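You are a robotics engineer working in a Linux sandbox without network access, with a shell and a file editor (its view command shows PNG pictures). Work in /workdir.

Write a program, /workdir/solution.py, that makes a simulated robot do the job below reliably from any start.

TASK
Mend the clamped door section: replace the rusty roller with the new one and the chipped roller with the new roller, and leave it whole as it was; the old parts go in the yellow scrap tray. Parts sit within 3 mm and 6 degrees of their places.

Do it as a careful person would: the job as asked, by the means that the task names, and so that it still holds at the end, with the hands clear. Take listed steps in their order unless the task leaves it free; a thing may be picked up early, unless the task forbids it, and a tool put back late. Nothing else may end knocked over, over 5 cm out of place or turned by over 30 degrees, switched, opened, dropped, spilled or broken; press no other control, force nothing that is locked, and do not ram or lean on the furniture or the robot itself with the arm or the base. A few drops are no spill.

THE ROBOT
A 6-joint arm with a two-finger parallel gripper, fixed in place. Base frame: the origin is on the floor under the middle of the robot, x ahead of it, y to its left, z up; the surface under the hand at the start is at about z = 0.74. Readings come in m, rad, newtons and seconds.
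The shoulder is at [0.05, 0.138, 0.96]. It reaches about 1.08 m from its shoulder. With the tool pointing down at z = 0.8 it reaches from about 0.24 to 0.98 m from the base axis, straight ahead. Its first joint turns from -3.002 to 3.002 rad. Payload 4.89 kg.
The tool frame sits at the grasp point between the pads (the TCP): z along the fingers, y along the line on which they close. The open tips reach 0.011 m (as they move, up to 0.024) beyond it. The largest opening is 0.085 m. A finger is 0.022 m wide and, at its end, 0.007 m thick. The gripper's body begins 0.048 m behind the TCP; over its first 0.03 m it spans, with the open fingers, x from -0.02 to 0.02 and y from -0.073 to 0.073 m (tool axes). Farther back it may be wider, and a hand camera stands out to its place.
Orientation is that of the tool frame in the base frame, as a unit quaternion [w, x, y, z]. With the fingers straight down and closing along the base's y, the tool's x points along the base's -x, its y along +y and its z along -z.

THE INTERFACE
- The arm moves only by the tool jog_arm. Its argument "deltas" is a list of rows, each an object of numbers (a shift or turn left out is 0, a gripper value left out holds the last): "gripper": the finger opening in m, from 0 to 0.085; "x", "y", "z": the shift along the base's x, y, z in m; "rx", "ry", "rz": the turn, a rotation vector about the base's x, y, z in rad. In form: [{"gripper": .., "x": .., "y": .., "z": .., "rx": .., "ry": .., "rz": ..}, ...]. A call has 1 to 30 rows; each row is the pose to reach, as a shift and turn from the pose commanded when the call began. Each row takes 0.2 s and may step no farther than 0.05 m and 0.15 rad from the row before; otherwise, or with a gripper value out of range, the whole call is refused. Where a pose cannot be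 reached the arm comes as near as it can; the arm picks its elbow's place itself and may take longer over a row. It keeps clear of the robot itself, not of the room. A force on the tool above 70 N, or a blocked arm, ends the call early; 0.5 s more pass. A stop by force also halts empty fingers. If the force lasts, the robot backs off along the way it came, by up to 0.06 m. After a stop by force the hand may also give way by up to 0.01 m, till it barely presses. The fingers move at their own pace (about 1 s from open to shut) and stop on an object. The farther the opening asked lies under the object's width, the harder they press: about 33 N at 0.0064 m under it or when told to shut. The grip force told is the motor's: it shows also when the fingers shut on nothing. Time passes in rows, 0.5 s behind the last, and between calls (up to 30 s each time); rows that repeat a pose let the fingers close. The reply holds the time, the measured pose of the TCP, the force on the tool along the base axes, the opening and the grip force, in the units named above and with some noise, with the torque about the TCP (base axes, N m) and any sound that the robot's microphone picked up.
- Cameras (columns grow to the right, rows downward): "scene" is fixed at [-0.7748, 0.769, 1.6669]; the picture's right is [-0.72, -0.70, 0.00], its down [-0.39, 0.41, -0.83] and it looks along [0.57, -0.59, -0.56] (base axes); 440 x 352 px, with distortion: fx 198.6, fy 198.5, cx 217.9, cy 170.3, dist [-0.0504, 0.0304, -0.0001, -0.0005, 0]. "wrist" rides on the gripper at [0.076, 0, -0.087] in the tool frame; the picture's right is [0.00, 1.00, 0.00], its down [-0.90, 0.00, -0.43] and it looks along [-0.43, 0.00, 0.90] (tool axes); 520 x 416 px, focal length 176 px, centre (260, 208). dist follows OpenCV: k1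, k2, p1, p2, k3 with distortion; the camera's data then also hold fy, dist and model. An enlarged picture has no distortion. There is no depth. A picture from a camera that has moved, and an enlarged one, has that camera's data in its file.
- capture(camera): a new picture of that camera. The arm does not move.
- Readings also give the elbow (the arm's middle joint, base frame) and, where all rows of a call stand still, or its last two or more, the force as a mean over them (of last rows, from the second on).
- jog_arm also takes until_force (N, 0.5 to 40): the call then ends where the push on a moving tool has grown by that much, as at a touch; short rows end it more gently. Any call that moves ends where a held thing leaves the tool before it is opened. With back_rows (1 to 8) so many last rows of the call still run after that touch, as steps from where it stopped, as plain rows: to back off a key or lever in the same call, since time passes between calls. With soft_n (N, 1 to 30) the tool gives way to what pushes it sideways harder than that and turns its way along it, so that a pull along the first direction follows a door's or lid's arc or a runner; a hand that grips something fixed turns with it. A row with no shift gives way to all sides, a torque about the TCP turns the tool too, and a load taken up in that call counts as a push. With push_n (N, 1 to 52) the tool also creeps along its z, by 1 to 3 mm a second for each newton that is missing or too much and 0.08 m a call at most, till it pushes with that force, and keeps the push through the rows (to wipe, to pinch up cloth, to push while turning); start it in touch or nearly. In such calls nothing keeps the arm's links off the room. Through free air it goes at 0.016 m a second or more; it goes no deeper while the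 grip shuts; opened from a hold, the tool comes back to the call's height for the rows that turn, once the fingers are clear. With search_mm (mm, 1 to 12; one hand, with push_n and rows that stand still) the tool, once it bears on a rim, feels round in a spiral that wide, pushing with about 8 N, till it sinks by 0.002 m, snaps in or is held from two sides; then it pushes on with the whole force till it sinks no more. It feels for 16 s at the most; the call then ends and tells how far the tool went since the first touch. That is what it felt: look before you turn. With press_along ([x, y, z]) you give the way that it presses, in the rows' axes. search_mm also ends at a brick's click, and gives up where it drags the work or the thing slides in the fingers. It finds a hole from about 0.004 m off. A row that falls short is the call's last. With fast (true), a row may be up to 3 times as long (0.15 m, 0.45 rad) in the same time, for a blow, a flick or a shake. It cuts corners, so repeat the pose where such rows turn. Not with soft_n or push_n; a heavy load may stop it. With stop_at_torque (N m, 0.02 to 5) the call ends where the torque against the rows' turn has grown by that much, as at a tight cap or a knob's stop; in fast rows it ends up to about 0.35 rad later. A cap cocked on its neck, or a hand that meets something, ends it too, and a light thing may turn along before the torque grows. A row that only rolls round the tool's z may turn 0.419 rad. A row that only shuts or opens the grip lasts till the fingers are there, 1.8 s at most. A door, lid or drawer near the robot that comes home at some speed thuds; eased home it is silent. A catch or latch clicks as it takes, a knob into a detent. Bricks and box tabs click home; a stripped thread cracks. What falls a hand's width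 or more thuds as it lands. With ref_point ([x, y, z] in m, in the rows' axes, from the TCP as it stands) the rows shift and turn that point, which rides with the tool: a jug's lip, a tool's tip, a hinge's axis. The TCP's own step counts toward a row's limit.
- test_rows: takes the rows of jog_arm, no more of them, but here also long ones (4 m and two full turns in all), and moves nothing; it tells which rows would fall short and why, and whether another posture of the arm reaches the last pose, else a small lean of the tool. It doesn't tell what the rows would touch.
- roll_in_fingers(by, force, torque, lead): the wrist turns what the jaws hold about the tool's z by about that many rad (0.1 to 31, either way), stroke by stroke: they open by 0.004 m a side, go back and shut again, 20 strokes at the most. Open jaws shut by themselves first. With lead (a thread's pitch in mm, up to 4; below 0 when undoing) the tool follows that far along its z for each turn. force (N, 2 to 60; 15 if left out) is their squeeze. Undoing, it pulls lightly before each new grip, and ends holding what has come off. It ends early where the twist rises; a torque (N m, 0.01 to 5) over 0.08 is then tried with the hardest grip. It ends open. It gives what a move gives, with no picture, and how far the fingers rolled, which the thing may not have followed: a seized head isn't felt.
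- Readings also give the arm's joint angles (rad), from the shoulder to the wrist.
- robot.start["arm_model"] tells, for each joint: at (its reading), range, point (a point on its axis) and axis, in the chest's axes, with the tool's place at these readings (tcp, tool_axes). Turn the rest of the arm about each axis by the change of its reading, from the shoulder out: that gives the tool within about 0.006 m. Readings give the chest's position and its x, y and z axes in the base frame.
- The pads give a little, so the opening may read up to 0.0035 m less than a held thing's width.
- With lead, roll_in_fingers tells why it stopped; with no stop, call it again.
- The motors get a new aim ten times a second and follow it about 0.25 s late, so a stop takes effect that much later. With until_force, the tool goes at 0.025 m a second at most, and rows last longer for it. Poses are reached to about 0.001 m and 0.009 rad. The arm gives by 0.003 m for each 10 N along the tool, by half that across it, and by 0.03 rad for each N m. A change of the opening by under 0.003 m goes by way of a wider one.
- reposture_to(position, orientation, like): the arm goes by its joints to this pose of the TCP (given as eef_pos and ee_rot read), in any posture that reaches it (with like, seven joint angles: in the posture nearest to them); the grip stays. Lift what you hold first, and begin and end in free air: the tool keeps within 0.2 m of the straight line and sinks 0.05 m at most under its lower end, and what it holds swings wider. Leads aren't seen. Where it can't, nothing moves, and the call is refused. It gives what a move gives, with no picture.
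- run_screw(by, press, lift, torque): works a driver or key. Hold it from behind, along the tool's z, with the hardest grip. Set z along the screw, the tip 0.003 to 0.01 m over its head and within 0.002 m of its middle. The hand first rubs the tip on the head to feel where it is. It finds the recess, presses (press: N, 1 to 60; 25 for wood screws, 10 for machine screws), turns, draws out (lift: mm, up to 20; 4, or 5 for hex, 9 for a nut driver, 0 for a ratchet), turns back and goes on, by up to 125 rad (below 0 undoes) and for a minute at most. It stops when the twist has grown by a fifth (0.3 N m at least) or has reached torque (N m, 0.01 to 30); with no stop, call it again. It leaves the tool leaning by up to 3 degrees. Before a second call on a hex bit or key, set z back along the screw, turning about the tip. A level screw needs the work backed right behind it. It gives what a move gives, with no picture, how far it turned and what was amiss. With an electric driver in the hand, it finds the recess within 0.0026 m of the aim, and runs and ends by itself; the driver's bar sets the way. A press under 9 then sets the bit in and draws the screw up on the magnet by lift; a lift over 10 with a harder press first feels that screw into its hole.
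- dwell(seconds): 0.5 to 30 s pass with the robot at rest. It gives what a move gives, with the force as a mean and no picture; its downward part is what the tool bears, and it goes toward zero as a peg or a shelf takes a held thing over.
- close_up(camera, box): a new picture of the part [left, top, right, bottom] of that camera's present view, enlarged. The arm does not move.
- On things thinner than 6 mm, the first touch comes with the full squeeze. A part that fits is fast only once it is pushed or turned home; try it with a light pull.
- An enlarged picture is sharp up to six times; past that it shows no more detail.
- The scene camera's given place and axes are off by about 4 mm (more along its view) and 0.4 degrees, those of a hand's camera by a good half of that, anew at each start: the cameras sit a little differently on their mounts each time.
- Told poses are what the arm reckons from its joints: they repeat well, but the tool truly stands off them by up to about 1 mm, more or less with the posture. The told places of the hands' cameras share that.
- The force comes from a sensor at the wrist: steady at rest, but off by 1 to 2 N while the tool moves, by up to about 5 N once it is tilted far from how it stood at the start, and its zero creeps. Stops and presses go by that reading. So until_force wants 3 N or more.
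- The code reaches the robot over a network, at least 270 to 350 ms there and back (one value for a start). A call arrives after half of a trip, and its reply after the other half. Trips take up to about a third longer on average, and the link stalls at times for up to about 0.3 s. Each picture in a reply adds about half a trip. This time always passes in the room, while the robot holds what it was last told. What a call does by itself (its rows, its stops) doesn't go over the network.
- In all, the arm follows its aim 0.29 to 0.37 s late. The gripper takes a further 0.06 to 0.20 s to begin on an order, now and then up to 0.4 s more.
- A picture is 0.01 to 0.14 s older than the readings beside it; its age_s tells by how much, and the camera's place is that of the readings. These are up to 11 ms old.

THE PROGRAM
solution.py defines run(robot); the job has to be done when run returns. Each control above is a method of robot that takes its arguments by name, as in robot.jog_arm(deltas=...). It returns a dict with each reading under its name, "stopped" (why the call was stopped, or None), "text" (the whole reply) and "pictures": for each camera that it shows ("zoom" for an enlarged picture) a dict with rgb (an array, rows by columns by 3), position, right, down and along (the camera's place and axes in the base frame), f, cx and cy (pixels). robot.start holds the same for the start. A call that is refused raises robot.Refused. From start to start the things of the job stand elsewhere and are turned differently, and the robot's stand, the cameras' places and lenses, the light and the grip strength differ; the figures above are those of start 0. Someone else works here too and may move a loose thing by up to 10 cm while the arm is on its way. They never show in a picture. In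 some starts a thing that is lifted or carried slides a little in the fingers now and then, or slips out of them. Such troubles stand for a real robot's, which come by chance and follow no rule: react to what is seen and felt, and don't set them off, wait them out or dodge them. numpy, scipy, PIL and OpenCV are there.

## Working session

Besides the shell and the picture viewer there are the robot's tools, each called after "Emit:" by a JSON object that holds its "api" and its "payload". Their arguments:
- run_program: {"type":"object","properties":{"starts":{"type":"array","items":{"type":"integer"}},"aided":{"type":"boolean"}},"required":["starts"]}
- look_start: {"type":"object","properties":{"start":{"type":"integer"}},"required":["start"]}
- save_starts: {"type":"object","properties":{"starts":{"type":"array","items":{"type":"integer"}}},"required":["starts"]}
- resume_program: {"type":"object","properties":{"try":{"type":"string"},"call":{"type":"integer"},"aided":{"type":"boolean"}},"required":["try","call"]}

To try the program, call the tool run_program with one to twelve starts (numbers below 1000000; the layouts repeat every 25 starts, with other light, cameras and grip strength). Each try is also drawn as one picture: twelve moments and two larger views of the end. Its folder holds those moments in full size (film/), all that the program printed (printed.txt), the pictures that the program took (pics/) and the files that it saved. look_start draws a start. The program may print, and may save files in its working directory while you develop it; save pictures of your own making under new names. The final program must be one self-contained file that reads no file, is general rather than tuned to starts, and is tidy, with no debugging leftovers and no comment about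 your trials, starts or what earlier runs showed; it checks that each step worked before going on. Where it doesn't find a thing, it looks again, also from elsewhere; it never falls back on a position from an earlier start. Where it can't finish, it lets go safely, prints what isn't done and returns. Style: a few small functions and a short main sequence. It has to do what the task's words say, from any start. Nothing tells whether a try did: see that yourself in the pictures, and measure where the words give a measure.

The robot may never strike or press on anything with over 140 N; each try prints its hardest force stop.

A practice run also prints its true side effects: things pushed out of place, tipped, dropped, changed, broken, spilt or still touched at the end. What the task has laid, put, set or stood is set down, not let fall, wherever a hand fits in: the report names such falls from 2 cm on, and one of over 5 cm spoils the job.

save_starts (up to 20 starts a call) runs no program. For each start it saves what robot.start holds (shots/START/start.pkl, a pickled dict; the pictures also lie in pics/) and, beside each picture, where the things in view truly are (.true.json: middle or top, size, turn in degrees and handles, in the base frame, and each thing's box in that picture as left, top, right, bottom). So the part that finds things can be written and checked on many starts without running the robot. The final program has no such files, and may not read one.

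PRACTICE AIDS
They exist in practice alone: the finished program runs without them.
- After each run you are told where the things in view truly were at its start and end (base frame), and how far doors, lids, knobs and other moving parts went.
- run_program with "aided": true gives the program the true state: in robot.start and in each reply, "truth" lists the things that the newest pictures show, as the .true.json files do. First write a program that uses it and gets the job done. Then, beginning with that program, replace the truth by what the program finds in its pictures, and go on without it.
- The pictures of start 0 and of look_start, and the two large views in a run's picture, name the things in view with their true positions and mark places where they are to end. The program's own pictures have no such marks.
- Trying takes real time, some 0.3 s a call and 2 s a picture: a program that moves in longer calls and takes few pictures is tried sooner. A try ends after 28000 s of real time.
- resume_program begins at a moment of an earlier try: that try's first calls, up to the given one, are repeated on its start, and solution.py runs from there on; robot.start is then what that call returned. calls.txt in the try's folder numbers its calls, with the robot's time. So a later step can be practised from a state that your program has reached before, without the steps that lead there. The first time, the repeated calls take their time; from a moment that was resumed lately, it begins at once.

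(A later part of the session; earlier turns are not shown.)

```bash
cd /workdir && cat job.py
```

```text
# ---------------------------------------------------------------- the parts
# A thing's pose is that of the middle of its top face. The door's x runs along it, its y into the pockets.

def sightings(view, part, near, radius, slides=(0, -2, 2)):
    """The poses round a place at which a part's outline fits a picture best, each with the share of it that was found."""
    return [best_fit(view, part.outline, [guess @ frame(y=k * part.cell) for k in slides], 2 * part.cell, part.free)
            for guess in view.search(part.outline, near, radius, part.cell, part.turns, 6, part.spacing)]


def spot(view, part, near, radius):
    """The pose of the nearest such part that a picture shows round a place, or None."""
    return min((pose for pose, share in sightings(view, part, near, radius) if share > part.share and part.test(view, pose)),
               key=lambda T: apart(T, near), default=None)


@dataclass(eq=False)
class Part:
    """A thing's shape and width in the fingers, how it is known in a picture, and where it was last seen or held.

    `home` is where it is first sought, in the door's frame; `upset` says that it may have moved since."""
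    name: str
    size: tuple
    width: float = 0.0
    boxes: list = None
    outline: np.ndarray = None
    cell: float = 0.003
    spacing: float = 0.05
    turns: object = None
    share: float = 0.55
    test: object = lambda view, pose: True
    spot: object = spot
    free: tuple = (0, 1, 5)
    home: tuple = (0, 0)
    pose: np.ndarray = None
    view: View = None
    upset: bool = False

    @property
    def body(self):
        x, y, z = self.size
        return self.boxes or [[(-x / 2, x / 2), (-y / 2, y / 2), (-z, 0)]]

    @property
    def points(self):
        return np.vstack([cloud(*solid) for solid in self.body])


def yellow(colours, depth=1.5):
    red, green, blue = np.moveaxis(colours, -1, 0)
    return (green > depth * blue) & (red > 0.85 * green) & (red < 1.6 * green)


def shaft_edges(view, pose):
    """How clearly two edges that mirror each other run from a rivet's head toward its -x."""
    x, y = np.meshgrid(np.arange(-0.027, -0.0095, 0.001), np.linspace(-0.005, 0.005, 21))
    shade = np.log(view.sample(view.pixel(carry(pose, np.dstack([x, y, 0 * x - 0.003])))) + 20).mean(2)
    slope = np.nan_to_num(np.median(np.gradient(shade, axis=0), 1))
    return -slope @ slope[::-1]


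def brass_heads(view, near, radius):
    """The patches of a rivet head's size and hue that are a far deeper yellow than all round them."""
    plan, ticks = view.plan(near, radius + 0.015, 0.001)
    light = np.median(view.rgb, (0, 1))
    plan /= light
    for depth in (1.25, 1.5, 1.75, 2.0):
        mask = ndimage.binary_closing(yellow(plan, depth) & (plan[..., 0] > 0.35), iterations=2).astype(np.uint8)
        _, labels, stats, middles = cv2.connectedComponentsWithStats(mask)
        for label, (_, _, *sides, area) in enumerate(stats):
            if 60 < area < 215 and 9 < min(sides) and max(sides) < 22:
                red, green, blue = np.nanmedian(plan[labels == label], 0)
                glaring = red * light[0] > 240
                if (glaring or 1.14 < red / green < 1.37) and red > 0.5 and green > 1.2 * depth * blue:
                    yield near @ frame(*ticks[0] + 0.001 * middles[label])


def spot_rivet(view, part, near, radius):
    """The nearest rivet head, turned the way that its shaft shows best."""
    poses = (max((head @ frame(yaw=turn) for turn in part.turns), key=partial(shaft_edges, view))
             for head in sorted(brass_heads(view, near, radius), key=partial(apart, near)))
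    return next((pose for pose in poses if part.test(view, pose)), None)


def roller_marks(view, pose):
    """The colour of a roller's face, whether its rivet hole shows dark, and how brassy its axle is against the face."""
    face, axle = view.tint(pose, 0, 0, 0.02), view.tint(pose, 0, -0.0135, 0.0015)
    hole = min(view.tint(pose, 0, 0.0105, radius).sum() for radius in (0.0028, 0.0012))
    return face, hole < 0.62 * face.sum(), (axle[0] / axle[2]) / (face[0] / face[2])


def is_new_roller(view, pose):
    """Bare metal with a brass axle."""
    face, holed, brass = roller_marks(view, pose)
    return holed and face.max() < 1.4 * face.min() and 1.35 < brass < 3


def is_worn_roller(view, pose, rusty):
    """Far duller than the bench, with no brass."""
    face, holed, brass = roller_marks(view, pose)
    dull = 0.28 < face.sum() / np.percentile(view.rgb.sum(2), 70) < 0.6
    return holed and dull and brass < 1.2 and (face[0] > 1.4 * face[2]) == rusty


def is_tray(view, pose):
    """Yellow inside the rim and none round it."""
    rings = box(0.112, 0.152, -0.012)[:, 0], box(0.17, 0.21, -0.015)[:, 0]
    inside, outside = (yellow(view.colours(carry(pose, points[points[:, 1] < 0.04]))) for points in rings)
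    return inside.sum() > 0.8 * len(inside) and outside.sum() < 0.2 * len(outside)


def is_block(view, pose):
    """Wood with two dark holes."""
    face = view.tint(pose, 0, 0, 0.012)
    return face[0] > 1.2 * face[2] and all(view.tint(pose, x, 0, 0.0025).sum() < 0.7 * face.sum() for x in HOLES)


def spot_strip(view, part, near, radius):
    """The clearest even grey band of the strip's size, flat or on its side; the fainter it is, the more ends must show."""
    bands = []
    for guise in (part, STRIP_ON_SIDE):
        for pose, share in sightings(view, guise, near @ frame(z=guise.size[2] - part.size[2]), radius, range(-6, 7, 2)):
            before, left, middle, right, after = (view.tint(pose, x, 0, 0.004).mean()
                                                  for x in (-0.198, -0.18, 0, 0.18, 0.198))
            even = middle > 0.5 * np.median(view.rgb) and all(abs(np.log([left / middle, right / middle])) < 0.3)
            ends = np.sum(abs(np.log([left / before, right / after])) > 0.09)
            if even and ends and share > 1 - 0.15 * ends:
                bands.append((level(pose, near[2, 3]), share + 0.05 * ends))
    return max(bands, key=lambda band: band[1], default=[None])[0]


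def shows_grooves(view, pose):
    groove, land = (view.colours(carry(pose, list(product(np.arange(-0.18, 0.18, 0.002), np.add(GROOVES, y), [0])))).sum(1)
                    for y in (0, 0.003))
    return len(groove) > 20 and np.percentile(groove, 80) < 0.9 * np.median(land)


HOLES = (-0.022, 0.022)
GROOVES = (-0.006, 0, 0.006)
HALF_ROUND = np.radians(range(-90, 90, 2))

NEW = Part("new roller", (0.052, 0.045, 0.019), 0.052, cell=0.0015, turns=np.radians(range(0, 360, 6)), test=is_new_roller,
           boxes=[[(-0.026, 0.026), (-0.0225, 0.0225), (-0.019, 0)], [(-0.012, 0.012), (-0.033, -0.0225), (-0.015, -0.004)]],
           outline=np.vstack([box(0.052, 0.045, corner=0.003),
                              ring(0, 0.0105, 0.0039, count=30), ring(0, -0.0135, 0.0035, count=16)]), home=(-0.25, 0.1))
RUSTY = replace(NEW, name="rusty roller", share=0.78, test=partial(is_worn_roller, rusty=True))
CHIPPED = replace(RUSTY, name="chipped roller", test=partial(is_worn_roller, rusty=False))

RIVET = Part("rivet", (0.014, 0.014, 0.037), 0.014, turns=[0], spot=spot_rivet)
RIVET_HEAD = replace(RIVET, name="rivet's head", size=(0.014, 0.014, 0.011))
# A lying rivet's pose is that of the middle of its head, with the shaft toward -x.
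LYING_RIVET = replace(
    RIVET, name="fallen rivet", size=(0.064, 0.014, 0.0078), turns=np.radians(range(0, 360, 3)),
    boxes=[[(-0.0055, 0.0055), (-0.007, 0.007), (-0.0078, 0.006)], [(-0.031, -0.0055), (-0.003, 0.003), (-0.007, -0.001)]],
    test=lambda view, pose: shaft_edges(view, pose) > 0.0026)

TRAY = Part("scrap tray", (0.124, 0.164, 0.03), spacing=0.12, turns=HALF_ROUND, test=is_tray, home=(0.3, 0),
            boxes=[[(x - 0.003, x + 0.003), (-0.083, 0.083), (-0.03, 0)] for x in (-0.06, 0.06)]
            + [[(-0.063, 0.063), (y - 0.003, y + 0.003), (-0.03, 0)] for y in (-0.08, 0.08)],
            outline=box(0.124, 0.164, gap=0.005, corner=0.008))
BLOCK = Part("rivet block", (0.09, 0.044, 0.03), cell=0.0015, spacing=0.09, turns=HALF_ROUND[::2], test=is_block,
             outline=np.vstack([box(0.09, 0.044, gap=0.005, corner=0.004)] + [ring(x, 0, 0.004) for x in HOLES]),
             home=(-0.3, -0.05))

STRIP = Part("cover strip", (0.38, 0.024, 0.014), 0.024, turns=np.radians(range(-90, 90)), spot=spot_strip,
             outline=np.vstack([box(0.38, 0.024, gap=0.004, corner=0.004)]
                               + [line((x, -0.008), (x, 0.008), gap=0.0008) for x in (-0.19, 0.19)]))
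STRIP_ON_SIDE = replace(STRIP, size=(0.38, 0.014, 0.024), outline=STRIP.outline * (1, 14 / 24, 1))
GROOVED_STRIP = replace(STRIP, test=shows_grooves, outline=np.vstack([STRIP.outline] + [
    line((-0.184, y + side), (0.184, y + side), gap=0.008) for y in GROOVES for side in (-0.0007, 0.0007)]))

DOOR = Part("door section", (0.46, 0.06, 0.052), spacing=0.46, turns=np.radians(range(-20, 21)), free=(0, 1, 2, 5),
            outline=np.vstack([line((-0.23, -0.021), (0.23, -0.021), gap=0.006)] + [edge for s in (-1, 1) for edge in (
                line((s * 0.23, -0.021), (s * 0.23, 0.024), gap=0.002), line((s * 0.204, 0.024), (s * 0.23, 0.024)),
                line((s * 0.204, 0.024), (s * 0.204, 0.038), gap=0.002), line((s * 0.12, 0.038), (s * 0.204, 0.038)),
                line((s * 0.067, 0.027), (s * 0.067, 0.07), 0.005), line((s * 0.093, 0.027), (s * 0.093, 0.07), 0.005))]))
DOOR_TOP = BENCH + DOOR.size[2]
# The height at which the hand and what it holds pass over the door.
CLEAR = DOOR_TOP + 0.06
# How far before the door things are carried along it.
LANE = -0.13
# The door with its clamps and their feet, as boxes.
DOOR_SOLIDS = ([[(-0.23, 0.23), (-0.021, 0.024), (-0.03, 0)], [(-0.204, 0.204), (-0.021, 0.038), (-0.03, 0)]]
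               + [[(x - 0.013, x + 0.013), (0.027, 0.072), (-0.03, 0.013)] for x in (-0.08, 0.08)]
               + [[(x - 0.04, x + 0.04), (-0.018, 0.08), (-0.052, -0.03)] for x in (-0.08, 0.08)])
# The grain of the plans that tell where there is room.
CELL = 0.003
# The tool's pose on a part.
STRIP_GRIP = frame(z=0.012, yaw=np.pi / 2) @ DOWN
RIVET_GRIP = frame(z=0.0155) @ DOWN
WHEEL_GRIP = frame(0, -0.0235, 0.0045) @ DOWN


def fingertip(opening):
    """How far the fingers reach beyond the tool point."""
    return np.interp(opening, [0, 0.03, 0.052, 0.064, 0.085], [0.0244, 0.024, 0.0213, 0.019, 0.0115])


def fingers(opening):
    """Points of the fingers and their linkage in the tool frame."""
    y = opening / 2
    return np.vstack([cloud((-0.011, 0.011), (s * y, s * (y + 0.012)), (-0.024, fingertip(opening))) for s in (-1, 1)]
                     + [cloud((-0.015, 0.015), (-y - 0.033, y + 0.033), (-0.09, -0.024), 0.01)])


def hand(opening):
    """Points of the fingers, what they close on, the hand's body and its camera."""
    return np.vstack([fingers(opening), cloud((-0.011, 0.011), (-opening / 2, opening / 2), [fingertip(opening)] * 2),
                      cloud((-0.054, 0.04), (-0.04, 0.04), (-0.2, -0.08), 0.02),
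                      cloud((0.04, 0.098), (-0.015, 0.015), (-0.115, -0.08), 0.015)])


# ---------------------------------------------------------------- finding things

def look(arm, part, place, radius=0.22):
    """Follows up a part seen round a place till it has a picture from right above it; tells whether it got one."""
    for _ in range(3):
        if not arm.hover(place, BENCH + 0.3 - place[2, 3]):
            break
        view = arm.zoom(place, max(0.2, 0.55 * part.size[0]))
        pose = part.spot(view, part, place, radius)
        if pose is None:
            break
        if apart(pose, place) < 0.03:
            part.pose, part.view = pose, view
            return True
        place = level(pose, place[2, 3], heading(place))
    return False


def along_door(site, pose):
    return (inv(site.door) @ pose)[0, 3]


def solids(site, *but):
    """What is known to stand on the bench, as (pose, box) pairs."""
    things = [part for part in site.things if part.pose is not None and not part.upset and part not in but]
    return [(site.door, solid) for solid in DOOR_SOLIDS] + [(part.pose, solid) for part in things for solid in part.body]


def ground(site, part):
    """The height of what stands under a part's middle, the low strip aside."""
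    tops = [BENCH]
    for pose, (xs, ys, zs) in solids(site, part, site.strip):
        x, y, _ = carry(inv(pose), part.pose[:3, 3])
        if min(x - xs[0], xs[1] - x, y - ys[0], ys[1] - y) > 0.004:
            tops.append(pose[2, 3] + zs[1])
    return max(tops)


def haunts(site, last, guises):
    """Where to look for a part, how far round and in which guise: where it was, on the door, then all over the bench."""
    if guises[0].upset:
        yield from product([level(last, BENCH)], [0.12], guises)
    yield level(last, BENCH), 0.22, guises[0]
    yield from product([site.door @ frame(np.clip(along_door(site, last), -0.15, 0.15))], [0.22], guises)
    if guises[0].upset and site.block.pose is not None:
        yield from product([site.block.pose], [0.05], guises)
    for grid in (product((-0.33, 0, 0.33), (0.12, -0.18)), product((-0.5, -0.17, 0.17, 0.5), (0.2, -0.05))):
        places = sorted((level(site.door @ frame(*xy), BENCH) for xy in grid), key=partial(apart, last))
        yield from ((place, 0.22, guise) for guise in guises for place in places)


def locate(arm, site, *guises):
    """Looks for a part till it is found; gives the guise in which it is."""
    sought = guises[0]
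    last = site.door @ frame(*sought.home) if sought.pose is None else sought.pose
    arm.rise(CLEAR + 0.04)
    for place, radius, part in haunts(site, last, guises):
        for _ in range(2):
            if not look(arm, part, level(place, place[2, 3] + part.size[2], heading(site.door)), radius):
                break
            if abs(ground(site, part) - place[2, 3]) < 0.002:
                return part
            place, radius = level(part.pose, ground(site, part)), 0.03
    sought.pose, sought.upset = last, True
    raise Miss(f"no {sought.name} was found")


def find_door(arm):
    """Sweeps the bench for the door section; gives its rough pose."""
    door, whole = replace(DOOR), np.vstack([DOOR.outline, STRIP.outline + [(0, 0, STRIP.size[2]), (0, 0, 0)]])
    x, y, _ = arm.pose[:3, 3] - arm.root
    arm.rise(BENCH + 0.3)
    for bearing in sorted((-1.0, -0.5, 0, 0.5, 1.0), key=lambda bearing: abs(bearing - np.arctan2(y, x))):
        front = frame(*arm.root[:2], 0, bearing - np.pi / 2)
        arm.move(front @ frame(0, 0.5, BENCH + 0.41, roll=0.35) @ DOWN, gripper=0.085)
        plane = front @ frame(0, 0.65, DOOR_TOP)
        if look(arm, door, arm.zoom(plane, 1).search(whole, plane, 0.45, 0.005, HALF_ROUND)[0]):
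            return level(door.pose, DOOR_TOP)
    raise Miss("the door section was not found")


def calibrate(arm, block):
    """Finds how the camera sits on its mount from three views of the rivet block; gives the block's pose."""
    holes = [(x, 0, 0) for x in HOLES]
< truncated lines 298-614 >
...that is not in its place with the grooves up is sought and put right."""
    for remedy in (relocate_strip, lay_strip_flat, flip_strip, None):
        try:
            if hemmed_in(site):
                raise Miss("the cover strip lies too close to the door")
            guess = level(site.strip.pose, ground(site, site.strip) + STRIP.size[2])
            site.strip.pose, _ = measure(arm, GROOVED_STRIP, guess)
            return
        except Miss:
            if remedy is None:
                raise
            remedy(arm, site)


def take_strip(arm, site):
    if apart(site.strip.pose, site.strip_seat) > 0.002:
        find_strip(arm, site)
    grip_strip(arm, site)
    pull(arm, frame(z=0.02) @ arm.aim, 0.003)


def way_out(arm, clearance, part, grip, points):
    """The move that takes a gripped part away from what stands close by it."""
    tool, points = part.pose @ grip, np.vstack([points, carry(inv(grip), part.points[::7])])
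    ways = [(frame(far * np.cos(turn), far * np.sin(turn), 0.003) @ tool, points, 0.15 * far)
            for far in (0, 0.035) for turn in np.radians(range(0, 360, 30))]
    return roomiest(arm, clearance, ways, 0.03 * part.upset)[0] @ inv(tool)


def lay_ready(arm, site, part, guise, x, turns):
    """Takes a loose part, seen in some guise, where the fingers have room, and lays it flat on free bench."""
    clearance = elbow_room(guise.view, site, guise.pose, 0.2, guise)
    # Each attempt asks for another margin, so that a grip that has failed is not all that is tried.
    tool, points, _, opening = roomiest(arm, clearance, loose_grips(guise), (0.012, 0.004, 0.008, 0.002)[site.attempt % 4])
    if clearance(carry(tool, points)) < -0.004:
        raise Miss(f"there is no room for the fingers at the {part.name}")
    grip, tipped = inv(guise.pose) @ tool, np.eye(4)
    shift = way_out(arm, clearance, guise, grip, points)
    # A roller that looks narrow stands on edge.
    if part.width == NEW.width and opening < 0.06:
        grip, tipped, turns = frame(z=0.022) @ grip, frame(z=-0.012, roll=0.8) @ frame(z=0.019), (0,)
    place = free_place(arm, site, guise, tipped @ grip, (x, LANE), turns) @ tipped
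    arm.go(frame(z=0.1) @ guise.pose @ grip @ frame(z=-0.06), opening)
    try:
        take(arm, guise, grip, not guise.upset, opening)
        pull(arm, shift @ arm.aim, 0.003)
        pull(arm, frame(z=0.02) @ arm.aim, 0.004)
        arm.rise(CLEAR)
        ferry(arm, site, place)
        set_down(arm, place)
    finally:
        part.pose = guise.pose


def lies_face_down(arm, site, roller):
    """Whether a new roller shows another face after a fall than before any."""
    if site.face is None:
        site.face = mottling(arm, site, roller)
    return bool(arm.losses) and np.mean(mottling(arm, site, roller) * site.face) < 0.3


def flip_roller(arm, site, roller, x):
    """Turns a roller over in two quarter turns by way of its back edge; without room for that, lays it along the lane."""
    middle, quarter = replace(roller, pose=roller.pose @ frame(z=-0.0095)), frame(roll=-np.pi / 2)
    grip = frame(roll=0.7) @ frame(z=fingertip(roller.width) + 0.002) @ DOWN
    if not all(has_room(arm, site, roller, middle.pose @ turn @ grip, hand) for turn in (np.eye(4), quarter)):
        return lay_ready(arm, site, roller, roller, x, (np.pi / 2, -np.pi / 2))
    roller.upset = True
    for height in (0.0225, 0.0095):
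        take(arm, middle, grip)
        set_down(arm, level(middle.pose, BENCH + height) @ quarter)
        middle.pose = level(middle.pose, BENCH + height)


def against_strip(site, pose):
    x, y, _ = carry(inv(site.strip.pose), pose[:3, 3])
    return abs(x) < 0.23 and -0.03 < y < 0.055


def sweep_off_strip(arm, site, pose):
    """Pushes what lies on or against the parked strip toward the door, the fingertips passing just over the strip."""
    x, y, _ = carry(inv(site.strip.pose), pose[:3, 3])
    start, end = (level(site.strip.pose @ frame(x, y), BENCH + STRIP.size[2] + 0.002 + fingertip(0.016)) @ DOWN
                  for y in (min(y, 0) - 0.06, 0.05))
    travel(arm, frame(z=0.03) @ start, gripper=0.016)
    if not arm.feel(start, 4):
        arm.feel(end, 10, 0.005)


def take_loose_roller(arm, site, roller, pocket):
    """Takes a roller by its wheel end; one that lies elsewhere, askew or face down is first laid before the pocket."""
    def leans(view, pose):
        return against_strip(site, pose) and roller.test(view, pose)

    for handling in range(9):
        may_lean = roller.upset and handling < 2
        leaning = replace(roller, share=0.6, free=range(6), test=leans)
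        stray = replace(roller, boxes=None, spot=partial(spot_stray, site, arm.losses + [roller.pose]))
        found = locate(arm, site, roller, *[leaning] * may_lean, *[stray] * roller.upset)
        off = inv(pocket) @ found.pose
        ready = not roller.upset and abs(off[0, 3]) < 0.2 and off[1, 3] < 0 and abs(heading(off)) < 0.9
        if may_lean and against_strip(site, found.pose):
            sweep_off_strip(arm, site, found.pose)
            roller.pose = level(arm.pose, BENCH)
            continue
        if found is stray:
            site.strays.append(stray.pose)
        # It fits either way up, so turning it back is given up rather than the job.
        elif roller.name == NEW.name and handling < 5 and site.attempt < 7 and lies_face_down(arm, site, roller):
            flip_roller(arm, site, roller, 0.05 * (-1) ** handling)
            continue
        elif ready and has_room(arm, site, roller, roller.pose @ WHEEL_GRIP, fingers):
            return take(arm, roller, WHEEL_GRIP, last_look=True)
        lay_ready(arm, site, roller, found, along_door(site, pocket), (0, -0.8, 0.8, -1.6, 1.6))
    raise Miss(f"the {roller.name} could not be laid ready")


def take_standing_rivet(arm, site, rivet):
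    """Takes a rivet that stands on its tip, or lays over one that stands on its head; tells whether it is held."""
    take(arm, rivet, RIVET_GRIP, opening=rivet.width + PLAY)
    if arm.width < 0.01:
        place = free_place(arm, site, rivet, RIVET_GRIP, (along_door(site, rivet.pose), LANE))
        set_down(arm, place @ frame(z=-0.034, roll=0.8) @ frame(z=0.04))
    return arm.load is not None


def take_fallen_rivet(arm, site, rivet):
    """Gets a fallen rivet upright into the fingers; a lying one is taken at a slant, on free bench if need be."""
    def lost(guise, reach):
        def test(view, pose):
            others = [end.rivet.pose for end in site.ends if end.rivet is not rivet]
            return guise.test(view, pose) and close_to(pose, places, reach) and not close_to(pose, others, 0.02)

        places = arm.losses + [rivet.pose]
        return replace(guise, pose=rivet.pose, test=test, upset=True)

    grip = frame(pitch=0.7) @ frame(-0.006, 0, 0.0188, -np.pi / 2) @ DOWN
    # A head that shows no shaft is taken for a standing rivet's, and at every other attempt for a half hidden one's.
    for shaftless in (RIVET if site.attempt % 2 else RIVET_HEAD, RIVET, RIVET, RIVET):
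        found = locate(arm, site, lost(LYING_RIVET, 0.3), lost(shaftless, 0.15))
        rivet.pose, rivet.upset, tool = found.pose, True, found.pose @ grip
        if found.name == RIVET.name:
            if take_standing_rivet(arm, site, rivet):
                return
        elif found.name == LYING_RIVET.name and has_room(arm, site, found, tool, hand):
            take(arm, found, grip)
            arm.load, arm.hold = rivet, arm.hold @ frame(0.0055, 0, 0.0009, pitch=np.radians(81)) @ frame(yaw=-np.pi / 2)
            return arm.rise(CLEAR)
        else:
            lay_ready(arm, site, rivet, found, np.clip(along_door(site, found.pose), -0.1, 0.1), (0, np.pi))
    raise Miss("the rivet could not be laid ready")


def find_rivet(arm, site, end):
    """The hole that a rivet is in; one that has fallen is stood in the block."""
    for hole in sorted((end.rivet_seat, site.stand), key=lambda hole: apart(hole, end.rivet.pose)):
        if apart(hole, end.rivet.pose) < 0.003 and not end.rivet.upset:
            return hole
        arm.rise(CLEAR + 0.04)
        if arm.hover(hole, 0.1) and yellow(arm.zoom(hole, 0.04).tint(hole, 0, 0, 0.004), 1.9):
            return hole
    take_fallen_rivet(arm, site, end.rivet)
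    let_go(arm, site)
    return site.stand


def draw_rivet(arm, rivet, hole):
    rivet.pose = hole
    take(arm, rivet, RIVET_GRIP)
    pull(arm, frame(z=0.03) @ arm.aim, 0.004)


def push_rivet(arm, site, hole, force):
    if apart(level(arm.load.pose, hole[2, 3]), hole) > 0.02:
        ferry(arm, site, hole, CLEAR + 0.015)
    travel(arm, frame(z=0.034) @ hole @ inv(arm.hold), CLEAR + 0.015)
    if not arm.push_in(hole, DOWNWARD, force, 0.013):
        raise Miss("the rivet did not go into its hole")


def let_go(arm, site):
    """Puts down safely what is still held."""
    if not arm.load:
        return
    if arm.load.name == RIVET.name:
        push_rivet(arm, site, site.stand, 5)
        arm.release()
    elif arm.load.name == STRIP.name:
        set_down(arm, site.parking)
    else:
        set_down(arm, free_place(arm, site, arm.load, inv(arm.hold), (along_door(site, arm.pose), LANE)))


# ---------------------------------------------------------------- the steps
# Each step can be begun again after a miss, with or without its part in the fingers.

def survey(arm, site):
    """Finds the door, the rivet block, a parking place for the strip and the rusty end."""
    site.door = find_door(arm)
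    site.block.pose = calibrate(arm, locate(arm, site, site.block).pose)
    site.stand = site.block.pose @ frame(HOLES[1], 0, 0.011)
    site.door, views = measure(arm, DOOR, site.door)
    site.strip.pose = site.strip_seat = site.door @ frame(z=0.014)

    def redness(pocket):
        red, green, _ = min(views, key=lambda view: apart(view.camera, pocket)).tint(pocket, 0, -0.0165, 0.004)
        return red / green

    pockets = sorted((site.door @ frame(x, -0.0105, -0.005) for x in (-0.165, 0.165)), key=redness, reverse=True)
    for end, pocket in zip(site.ends, pockets):
        end.pocket, end.rivet_seat = pocket, pocket @ frame(0, 0.0105, 0.016)
        end.worn.pose, end.rivet.pose = pocket, end.rivet_seat
    site.parking = free_place(arm, site, STRIP, STRIP_GRIP, (0, -0.26))


def park_strip(arm, site):
    if not arm.load:
        take_strip(arm, site)
    set_down(arm, site.parking)


def park_rivet(arm, site, end):
    let_go(arm, site)
    if find_rivet(arm, site, end) is end.rivet_seat:
        draw_rivet(arm, end.rivet, end.rivet_seat)
        let_go(arm, site)


def scrap_roller(arm, site, end):
    def scrapped():
        """Whether more of the tray's floor is covered than before this roller."""
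        tray = locate(arm, site, site.tray)
        end.scrap = covered(tray.view, tray.pose @ frame(z=-0.007), 0.05, 0.07)
        return end.scrap > 0.02 + 1.2 * sum(other.scrap for other in site.ends if other is not end)

    seated = apart(end.worn.pose, end.pocket) < 0.025
    # One that has slipped out of the fingers into the tray is where it belongs.
    if not arm.load and not seated and scrapped():
        return
    place = tray_place(arm, site)
    if not arm.load and seated:
        take(arm, end.worn, WHEEL_GRIP)
        pull(arm, end.pocket @ frame(y=-0.045) @ inv(arm.hold), 0.003)
    elif not arm.load:
        take_loose_roller(arm, site, end.worn, end.pocket)
        arm.rise(CLEAR)
    ferry(arm, site, place)
    travel(arm, frame(z=0.08) @ place @ inv(arm.hold))
    if not is_tray(arm.zoom(site.tray.pose, 0.2), site.tray.pose):
        raise Miss("the scrap tray has moved")
    set_down(arm, place)
    end.worn.upset = True
    if not scrapped():
        raise Miss(f"the {end.worn.name} is not in the tray")


def insert_roller(arm, site, end):
    let_go(arm, site)
    take_loose_roller(arm, site, end.new, end.pocket)
    gripped = seen_hold(arm)
    seat = end.pocket @ frame(z=0.0008)
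    mouth = seat @ frame(y=-0.04) @ inv(arm.hold)
    travel(arm, mouth, mouth[2, 3] + 0.004)
    if apart(seen_hold(arm), gripped) > 0.001:
        raise Miss("the new roller has slid in the fingers")
    if not arm.push_in(seat, seat[:3, 1], 6, 0.003):
        arm.go(mouth)
        raise Miss("the new roller did not go into its pocket")
    arm.release()


def refit_rivet(arm, site, end):
    let_go(arm, site)
    draw_rivet(arm, end.rivet, find_rivet(arm, site, end))
    push_rivet(arm, site, end.rivet_seat, 20)
    if not arm.snapped:
        raise Miss("the rivet did not snap home")
    arm.release()


def refit_strip(arm, site):
    let_go(arm, site)
    take_strip(arm, site)
    for turn in (0, 0.007, -0.007):
        seat = site.strip_seat @ frame(yaw=turn)
        travel(arm, frame(z=0.02) @ seat @ inv(arm.hold))
        if arm.push_in(seat, DOWNWARD, 12, 0.005) and arm.snapped:
            break
    else:
        raise Miss("the cover strip did not snap home")
    arm.release()
    site.strip.pose, _ = measure(arm, GROOVED_STRIP, site.strip_seat)
    if apart(site.strip.pose, site.strip_seat) > 0.002:
        raise Miss("the cover strip sits askew")


def withdraw(arm, site):
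    """Ends with the hand empty and clear; what cannot be put away is lowered where it is."""
    if arm.load and site.attempt > 2:
        arm.feel(frame(z=BENCH - arm.load.pose[2, 3]) @ arm.aim, 3)
        arm.release()
    let_go(arm, site)
    arm.rise(BENCH + 0.3)


def insist(arm, site, step, *arguments):
    """Tries a step till it works, a few times at most; tells whether it did."""
    for site.attempt in range(10):
        try:
            if site.attempt:
                if not arm.load:
                    arm.release()
                arm.rise(CLEAR)
            step(arm, site, *arguments)
            return True
        except (Miss, arm.robot.Refused) as miss:
            print(f"Miss: {miss}")
    return False


def run(robot):
    arm = Arm(robot)
    ends = [SimpleNamespace(worn=replace(old), new=replace(NEW), rivet=replace(RIVET), scrap=0) for old in (RUSTY, CHIPPED)]
    site = SimpleNamespace(ends=ends, strip=replace(STRIP), tray=replace(TRAY), block=replace(BLOCK), face=None, strays=[])
    site.things = [site.strip, site.tray, site.block] + [part for end in ends for part in (end.worn, end.new, end.rivet)]
    steps = [("find the door section", survey), ("take off the cover strip", park_strip)]
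    for end in ends:
        steps += [(f"draw the {end.worn.name}'s rivet", park_rivet, end),
                  (f"put the {end.worn.name} in the tray", scrap_roller, end),
                  ("slide a new roller in", insert_roller, end),
                  ("push its rivet home", refit_rivet, end)]
    steps.append(("put the cover strip back", refit_strip))
    while steps and insist(arm, site, *steps[0][1:]):
        steps.pop(0)
    insist(arm, site, withdraw)
    print("Not done: " + "; ".join(step[0] for step in steps) if steps else "The door section is mended.")
```

```bash
cd /workdir && cat base.py vis.py
```

```text
"""Mends the clamped door section: both worn rollers out, two new ones in."""
from dataclasses import dataclass, replace
from functools import partial
from itertools import product
from types import SimpleNamespace

import cv2
import numpy as np
from scipy import ndimage
from scipy.optimize import least_squares
from scipy.spatial.transform import Rotation

inv = np.linalg.inv


class Miss(Exception):
    """A step did not work out."""


# ---------------------------------------------------------------- geometry

def frame(x=0.0, y=0.0, z=0.0, yaw=0.0, pitch=0.0, roll=0.0):
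    """A pose as a 4 x 4 matrix."""
    T = np.eye(4)
    T[:3, :3] = Rotation.from_euler("ZYX", [yaw, pitch, roll]).as_matrix()
    T[:3, 3] = x, y, z
    return T


def nudge(step):
    """A pose from a shift and a rotation vector."""
    T = frame(*step[:3])
    T[:3, :3] = Rotation.from_rotvec(step[3:6]).as_matrix()
    return T


def carry(T, points):
    return np.asarray(points, float) @ T[:3, :3].T + T[:3, 3]


def rotvec(T):
    return Rotation.from_matrix(T[:3, :3]).as_rotvec()


def heading(T):
    return np.arctan2(T[1, 0], T[0, 0])


def apart(A, B):
    return np.linalg.norm(A[:3, 3] - B[:3, 3])


def level(T, z, yaw=None):
    """The level pose at height z over T."""
    return frame(T[0, 3], T[1, 3], z, heading(T) if yaw is None else yaw)


def close_to(T, places, reach):
    """Whether a pose is within reach of one of the places, as seen from above."""
    return any(apart(level(T, place[2, 3]), place) < reach for place in places)


def camera_pose(picture):
    T = frame(*picture["position"])
    T[:3, :3] = np.transpose([picture["right"], picture["down"], picture["along"]])
    return T


def line(a, b, z=0.0, gap=0.003):
    """Points along an edge, each as place and tangent."""
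    a, b = np.array([*a, z]), np.array([*b, z])
    length = np.linalg.norm(b - a)
    count = max(2, round(length / gap))
    return np.array([[a + (b - a) * (k + 0.5) / count, (b - a) / length] for k in range(count)])


def box(width, depth, z=0.0, gap=0.003, corner=0.002):
    x, y, c = width / 2, depth / 2, corner
    return np.vstack([line((c - x, s * y), (x - c, s * y), z, gap) for s in (-1, 1)]
                     + [line((s * x, c - y), (s * x, y - c), z, gap) for s in (-1, 1)])


def ring(x, y, radius, z=0.0, count=24):
    turns = np.linspace(0, 2 * np.pi, count, endpoint=False)
    return np.array([[(x + radius * np.cos(t), y + radius * np.sin(t), z), (-np.sin(t), np.cos(t), 0)] for t in turns])


def cloud(x, y, z, gap=0.004):
    """Points that fill a box given by its three ranges."""
    return np.array(list(product(*(np.linspace(a, b, int(abs(b - a) / gap) + 2) for a, b in (x, y, z)))))


# Fingers down and closing along a thing's x, the camera on its -y side.
DOWN = frame(yaw=np.pi / 2, pitch=np.pi)
DOWNWARD = np.array([0.0, 0.0, -1.0])
BENCH = 0.74
# How much wider than a part the fingers open round it.
PLAY = 0.014


# ---------------------------------------------------------------- arm

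class Arm:
    """The robot's controls in terms of poses. `load` is the part in the fingers, `hold` its pose in the tool frame."""

    def __init__(self, robot):
        self.robot, self.load, self.hold, self.snapped, self.losses = robot, None, None, False, []
        self.read(robot.start)
        self.aim = self.pose
        joint = np.array(robot.start["arm_model"]["point"]) + robot.start["chest position"]
        axis = np.array(robot.start["arm_model"]["axis"][1])
        flat = joint - np.outer((joint - joint[0]) @ axis, axis)
        self.root, self.offset = joint[0], (joint[5] - joint[0]) @ axis
        self.span = np.linalg.norm(flat[3] - flat[1]) + np.linalg.norm(flat[4] - flat[3])
        self.wrist = np.linalg.norm((joint[6] - joint[5]) @ np.cross(axis, self.pose[:3, 2]))
        self.hand = (self.pose[:3, 3] - joint[5]) @ self.pose[:3, 2]
        self.lens = robot.start["pictures"]["wrist"]
        self.mount = inv(self.pose) @ camera_pose(self.lens)
        self.correction = np.eye(4)

    def read(self, reply):
        """Takes in a reply, keeps track of the load and notices its loss; tells what stopped the call."""
        self.pose = frame(*reply["eef_pos"])
        self.pose[:3, :3] = Rotation.from_quat(np.roll(reply["ee_rot"], -1)).as_matrix()
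        self.width = reply["gripper_width"]
        self.snapped |= "snap" in reply.get("text", "")
        if self.load:
            self.load.pose = self.pose @ self.hold
            if self.width < 0.002 or "left the tool" in reply["text"]:
                part, self.load, self.aim = self.load, None, self.pose
                part.upset = True
                self.losses.append(part.pose)
                raise Miss(f"the {part.name} slipped out of the fingers")
        return reply.get("stopped")

    def posture(self, T):
        """How far the arm is stretched (1 is straight) and the last joint's angle at a tool pose."""
        w = T[:3, 3] - self.hand * T[:3, 2] - self.root
        swing = np.arctan2(w[1], w[0]) - np.arcsin(min(1, self.offset / np.hypot(w[0], w[1])))
        axis = np.array([-np.sin(swing), np.cos(swing), 0])
        out = np.cross(T[:3, 2], axis)
        out /= np.linalg.norm(out)
        stretch = np.linalg.norm(w - self.offset * axis - self.wrist * out) / self.span
        return stretch, np.arctan2(out @ T[:3, 1], -out @ T[:3, 0])

    def reaches(self, *poses):
        return all(0.2 < stretch < 0.988 and abs(roll) < 2.98 for stretch, roll in map(self.posture, poses))

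    def within_reach(self, T, most=0.99):
        """The nearest pose toward or away from the arm's foot at which it is neither folded nor stretched too far."""
        x, y, _ = self.root - T[:3, 3]
        poses = (frame(share * x, share * y) @ T for share in sorted(np.arange(-100, 100) / 200, key=abs))
        return next((pose for pose in poses if 0.2 < self.posture(pose)[0] < most), T)

    def move(self, goal, step=0.04, gripper=None, **options):
        """Goes straight to a pose, rolling the hand the way round that the last joint allows; tells what stopped it."""
        start = self.aim
        roll = self.posture(goal)[1] - self.posture(start)[1]
        shift = goal[:3, 3] - start[:3, 3]
        swing = rotvec(goal @ frame(yaw=-roll) @ inv(start))
        count = int(max(np.linalg.norm(shift) / step, (abs(roll) + np.linalg.norm(swing)) / 0.13)) + 1
        path = [nudge([0, 0, 0, *swing * s]) @ start @ frame(yaw=roll * s) for s in np.arange(1, count + 1) / count]
        for k, T in enumerate(path):
            T[:3, 3] = start[:3, 3] + shift * (k + 1) / count
        path = [self.within_reach(T, np.inf) for T in path[:-1]] + [goal, goal]
        for leg in (path[k:k + 22] for k in range(0, len(path), 22)):
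            deltas = (np.r_[(T - self.aim)[:3, 3], rotvec(T @ inv(self.aim))].tolist() for T in leg)
            rows = [dict(zip(("x", "y", "z", "rx", "ry", "rz"), delta)) for delta in deltas]
            if gripper is not None:
                rows[0]["gripper"] = gripper
            stopped = self.read(self.robot.jog_arm(deltas=rows, **options))
            self.aim = leg[-1]
            if stopped or apart(self.aim, self.pose) > 0.01:
                self.aim = self.pose
                return stopped or "the arm fell short"
        # Rows count from the commanded pose, which is not told: the readings pull its estimate along.
        if apart(self.aim, self.pose) < 0.002:
            lag = inv(self.aim) @ self.pose
            self.aim = self.aim @ nudge(0.35 * np.r_[lag[:3, 3], rotvec(lag)])

    def go(self, goal, gripper=None):
        stopped = self.move(goal, 0.02 if self.load else 0.04, gripper)
        if stopped:
            raise Miss(stopped)

    def feel(self, goal, force, step=0.002):
        """Creeps toward a pose; tells whether something stopped the hand."""
        return self.move(goal, step, until_force=force)

    def grip(self, opening):
        self.read(self.robot.jog_arm(deltas=[{"gripper": opening}, {}, {}]))

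    def release(self):
        self.load = None
        self.grip(min(0.085, self.width + PLAY))

    def push_in(self, seat, along, force, slack):
        """Pushes the load along a way into its seat, spiralling on the rim if need be; tells whether it got there."""
        def seated():
            return (seat - self.load.pose)[:3, 3] @ along < slack

        self.snapped = False
        self.feel(frame(*0.008 * along) @ seat @ inv(self.hold), force)
        if not seated():
            self.read(self.robot.jog_arm(deltas=[{}] * 3, push_n=max(8, force), search_mm=5, press_along=along.tolist()))
            self.aim = self.pose
        return seated()

    def rise(self, z):
        """Goes up to at least that height, drawing in as far as its reach asks for."""
        if self.pose[2, 3] < z - 0.002:
            self.go(self.within_reach(frame(z=z - self.aim[2, 3]) @ self.aim))

    def hover(self, place, height):
        """Points the hand at a place from that high above it, leaning if need be; tells whether it could."""
        for lean in sorted(np.arange(-0.4, 1.0, 0.1), key=abs):
            T = place @ frame(roll=lean) @ frame(z=height / np.cos(lean)) @ DOWN
            if self.reaches(T):
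                self.go(T)
                return True
        return False

    def zoom(self, place, radius):
        """An enlarged picture of what lies round a place."""
        x, y, z = carry(inv(self.pose @ self.mount), place[:3, 3])
        rows, columns = self.lens["rgb"].shape[:2]
        half = np.clip(self.lens["f"] * radius / z, rows / 12, rows / 2) * np.array([columns / rows, 1])
        middle = np.array([self.lens["cx"], self.lens["cy"]]) + self.lens["f"] * np.array([x, y]) / z
        middle = np.clip(middle, half, [columns, rows] - half)
        window = np.round([*middle - half, *middle + half]).astype(int).tolist()
        return View(self.robot.close_up(camera="wrist", box=window)["pictures"]["zoom"], self.correction)


# ---------------------------------------------------------------- pictures

class View:
    """A picture with the camera's pose."""

    def __init__(self, picture, correction):
        self.picture, self.rgb = picture, picture["rgb"].astype(np.float32)
        self.f, self.middle = picture["f"], np.array([picture["cx"], picture["cy"]]) - 0.5
        self.camera = camera_pose(picture) @ correction

    def pixel(self, points):
        p = carry(inv(self.camera), points)
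        return self.middle + self.f * p[..., :2] / np.maximum(p[..., 2:], 1e-3)

    def sample(self, pixels):
        """The colours at these pixels; NaN outside the picture."""
        grid = pixels.astype(np.float32).reshape(-1, pixels.shape[-2], 2)
        colours = cv2.remap(self.rgb, grid, None, cv2.INTER_LINEAR, borderValue=(np.nan,) * 3)
        return colours.reshape(*pixels.shape[:-1], 3)

    def beside_hand(self, points):
        """The colours at these points; NaN from the fingertips on, where the hand may hide them."""
        pixels = self.pixel(points)
        pixels[pixels[..., 1] > self.middle[1] + 0.09 * self.f] = -9
        return self.sample(pixels)

    def colours(self, points):
        """The colours at those of the points that are in plain view."""
        colours = self.beside_hand(points)
        return colours[~np.isnan(colours[:, 0])]

    def tint(self, pose, x, y, radius):
        """The usual colour on a circle of a thing's top face."""
        colours = self.sample(self.pixel(carry(pose, ring(x, y, radius)[:, 0])))
        colours = colours[~np.isnan(colours[:, 0])]
        return np.median(colours, 0) + 5 if len(colours) else np.full(3, np.nan)

    def plan(self, plane, radius, cell):
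        """The picture down to the fingertips as seen from straight above on a plane, rows along its y."""
        ticks = np.arange(-round(radius / cell), round(radius / cell) + 1) * cell
        x, y = np.meshgrid(ticks, ticks)
        return self.beside_hand(carry(plane, np.dstack([x, y, 0 * x]))), ticks

    def search(self, outline, plane, radius, cell, turns, count=1, spacing=0.01):
        """The poses on a plane at which an outline best meets the picture's edges."""
        half = int(np.linalg.norm(outline[:, 0], axis=1).max() / cell) + 1
        image, ticks = self.plan(plane, radius + half * cell, cell)
        image, ticks = np.log(image + 20), ticks[half:]
        gx, gy = (np.nan_to_num(cv2.Sobel(image, -1, *d) / 8) for d in ((1, 0), (0, 1)))
        field = ((gx + 1j * gy) ** 2).sum(2) / ((gx ** 2 + gy ** 2).sum(2) + 0.001)
        field = cv2.GaussianBlur(np.dstack([field.real, field.imag]).astype(np.float32), (0, 0), 0.7)
        scores = []
        for turn in turns:
            place, tangent = (carry(frame(yaw=turn), outline[:, k]) for k in (0, 1))
            across = -(tangent[:, 0] + 1j * tangent[:, 1]) ** 2 / len(outline)
            template = np.zeros((2 * half + 1, 2 * half + 1, 2), np.float32)
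            column, row = (np.round(place[:, :2] / cell).astype(int) + half).T
            np.add.at(template, (row, column), np.c_[across.real, across.imag])
            scores.append(cv2.matchTemplate(field, template, cv2.TM_CCORR))
        best, which = np.max(scores, 0), np.argmax(scores, 0)
        rows, columns = np.nonzero(best == ndimage.maximum_filter(best, int(spacing / cell)))
        order = np.argsort(-best[rows, columns])[:count]
        return [plane @ frame(ticks[c], ticks[r], 0, turns[which[r, c]]) for r, c in zip(rows[order], columns[order])]

    def edges(self, outline, pose, reach):
        """For each point of an outline: the nearest clear edge across it, the way across, how clear it is,
        and whether the picture shows it."""
        points = carry(pose, outline[:, 0])
        at = self.pixel(points)
        along = self.pixel(carry(pose, outline[:, 0] + 1e-4 * outline[:, 1])) - at
        along /= np.linalg.norm(along, axis=1, keepdims=True)
        across = along[:, ::-1] * (1, -1)
        reach = max(1.5, reach * self.f / np.linalg.norm(points - self.camera[:3, 3], axis=1).min())
        steps = np.arange(-int(2 * reach) - 6, int(2 * reach) + 7) / 2
        lines = at[:, None] + steps[:, None] * across[:, None]
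        profile = np.log(np.mean([self.sample(lines + k * along[:, None]) for k in (-1, 0, 1)], 0) + 20)
        slope = np.nan_to_num(np.linalg.norm(ndimage.gaussian_filter1d(profile, 1.6, 1, 1), axis=2)) * 2
        peak = (slope >= np.roll(slope, 1, 1)) & (slope > np.roll(slope, -1, 1)) & (abs(steps) <= reach)
        merit = peak * slope / (slope + 0.03) * np.exp(-(steps / reach) ** 2)
        k = np.clip(merit.argmax(1), 1, len(steps) - 2)
        a, b, c = (slope[np.arange(len(k)), k + d] for d in (-1, 0, 1))
        offset = steps[k] + np.clip((a - c) / (a - 2 * b + c - 1e-9), -1, 1) / 4
        clear = (merit.max(1) > 0) * b ** 2 / (b ** 2 + 0.015 ** 2)
        return at + offset[:, None] * across, across, clear, ~np.isnan(profile).any((1, 2))


def fit(views, outline, pose, reach=0.004, free=(0, 1, 5)):
    """Draws an outline onto the edges in the views; gives its pose and the share of it that was found."""
    def moved(x):
        step = np.zeros(6)
        step[list(free)] = x
        return pose @ nudge(step)

    def misses(x):
        points = carry(moved(x), outline[:, 0])
        return ((np.vstack([view.pixel(points) for view in views]) - at) * across).sum(1)

    for reach in np.geomspace(reach, 0.0008, 4):
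        at, across, clear, shown = map(np.concatenate, zip(*(view.edges(outline, pose, reach) for view in views)))
        x = least_squares(lambda x: np.r_[misses(x) * clear, 20 * x], np.zeros(len(free)), loss="cauchy",
                          f_scale=reach * 600, x_scale=1e-3).x
        share = np.sum(clear * shown * (abs(misses(x)) < 1.5)) / max(shown.sum(), 0.4 * len(outline))
        pose = moved(x)
    return pose, share


def best_fit(view, outline, guesses, *options):
    return max((fit([view], outline, guess, *options) for guess in guesses), key=lambda found: found[1])
```

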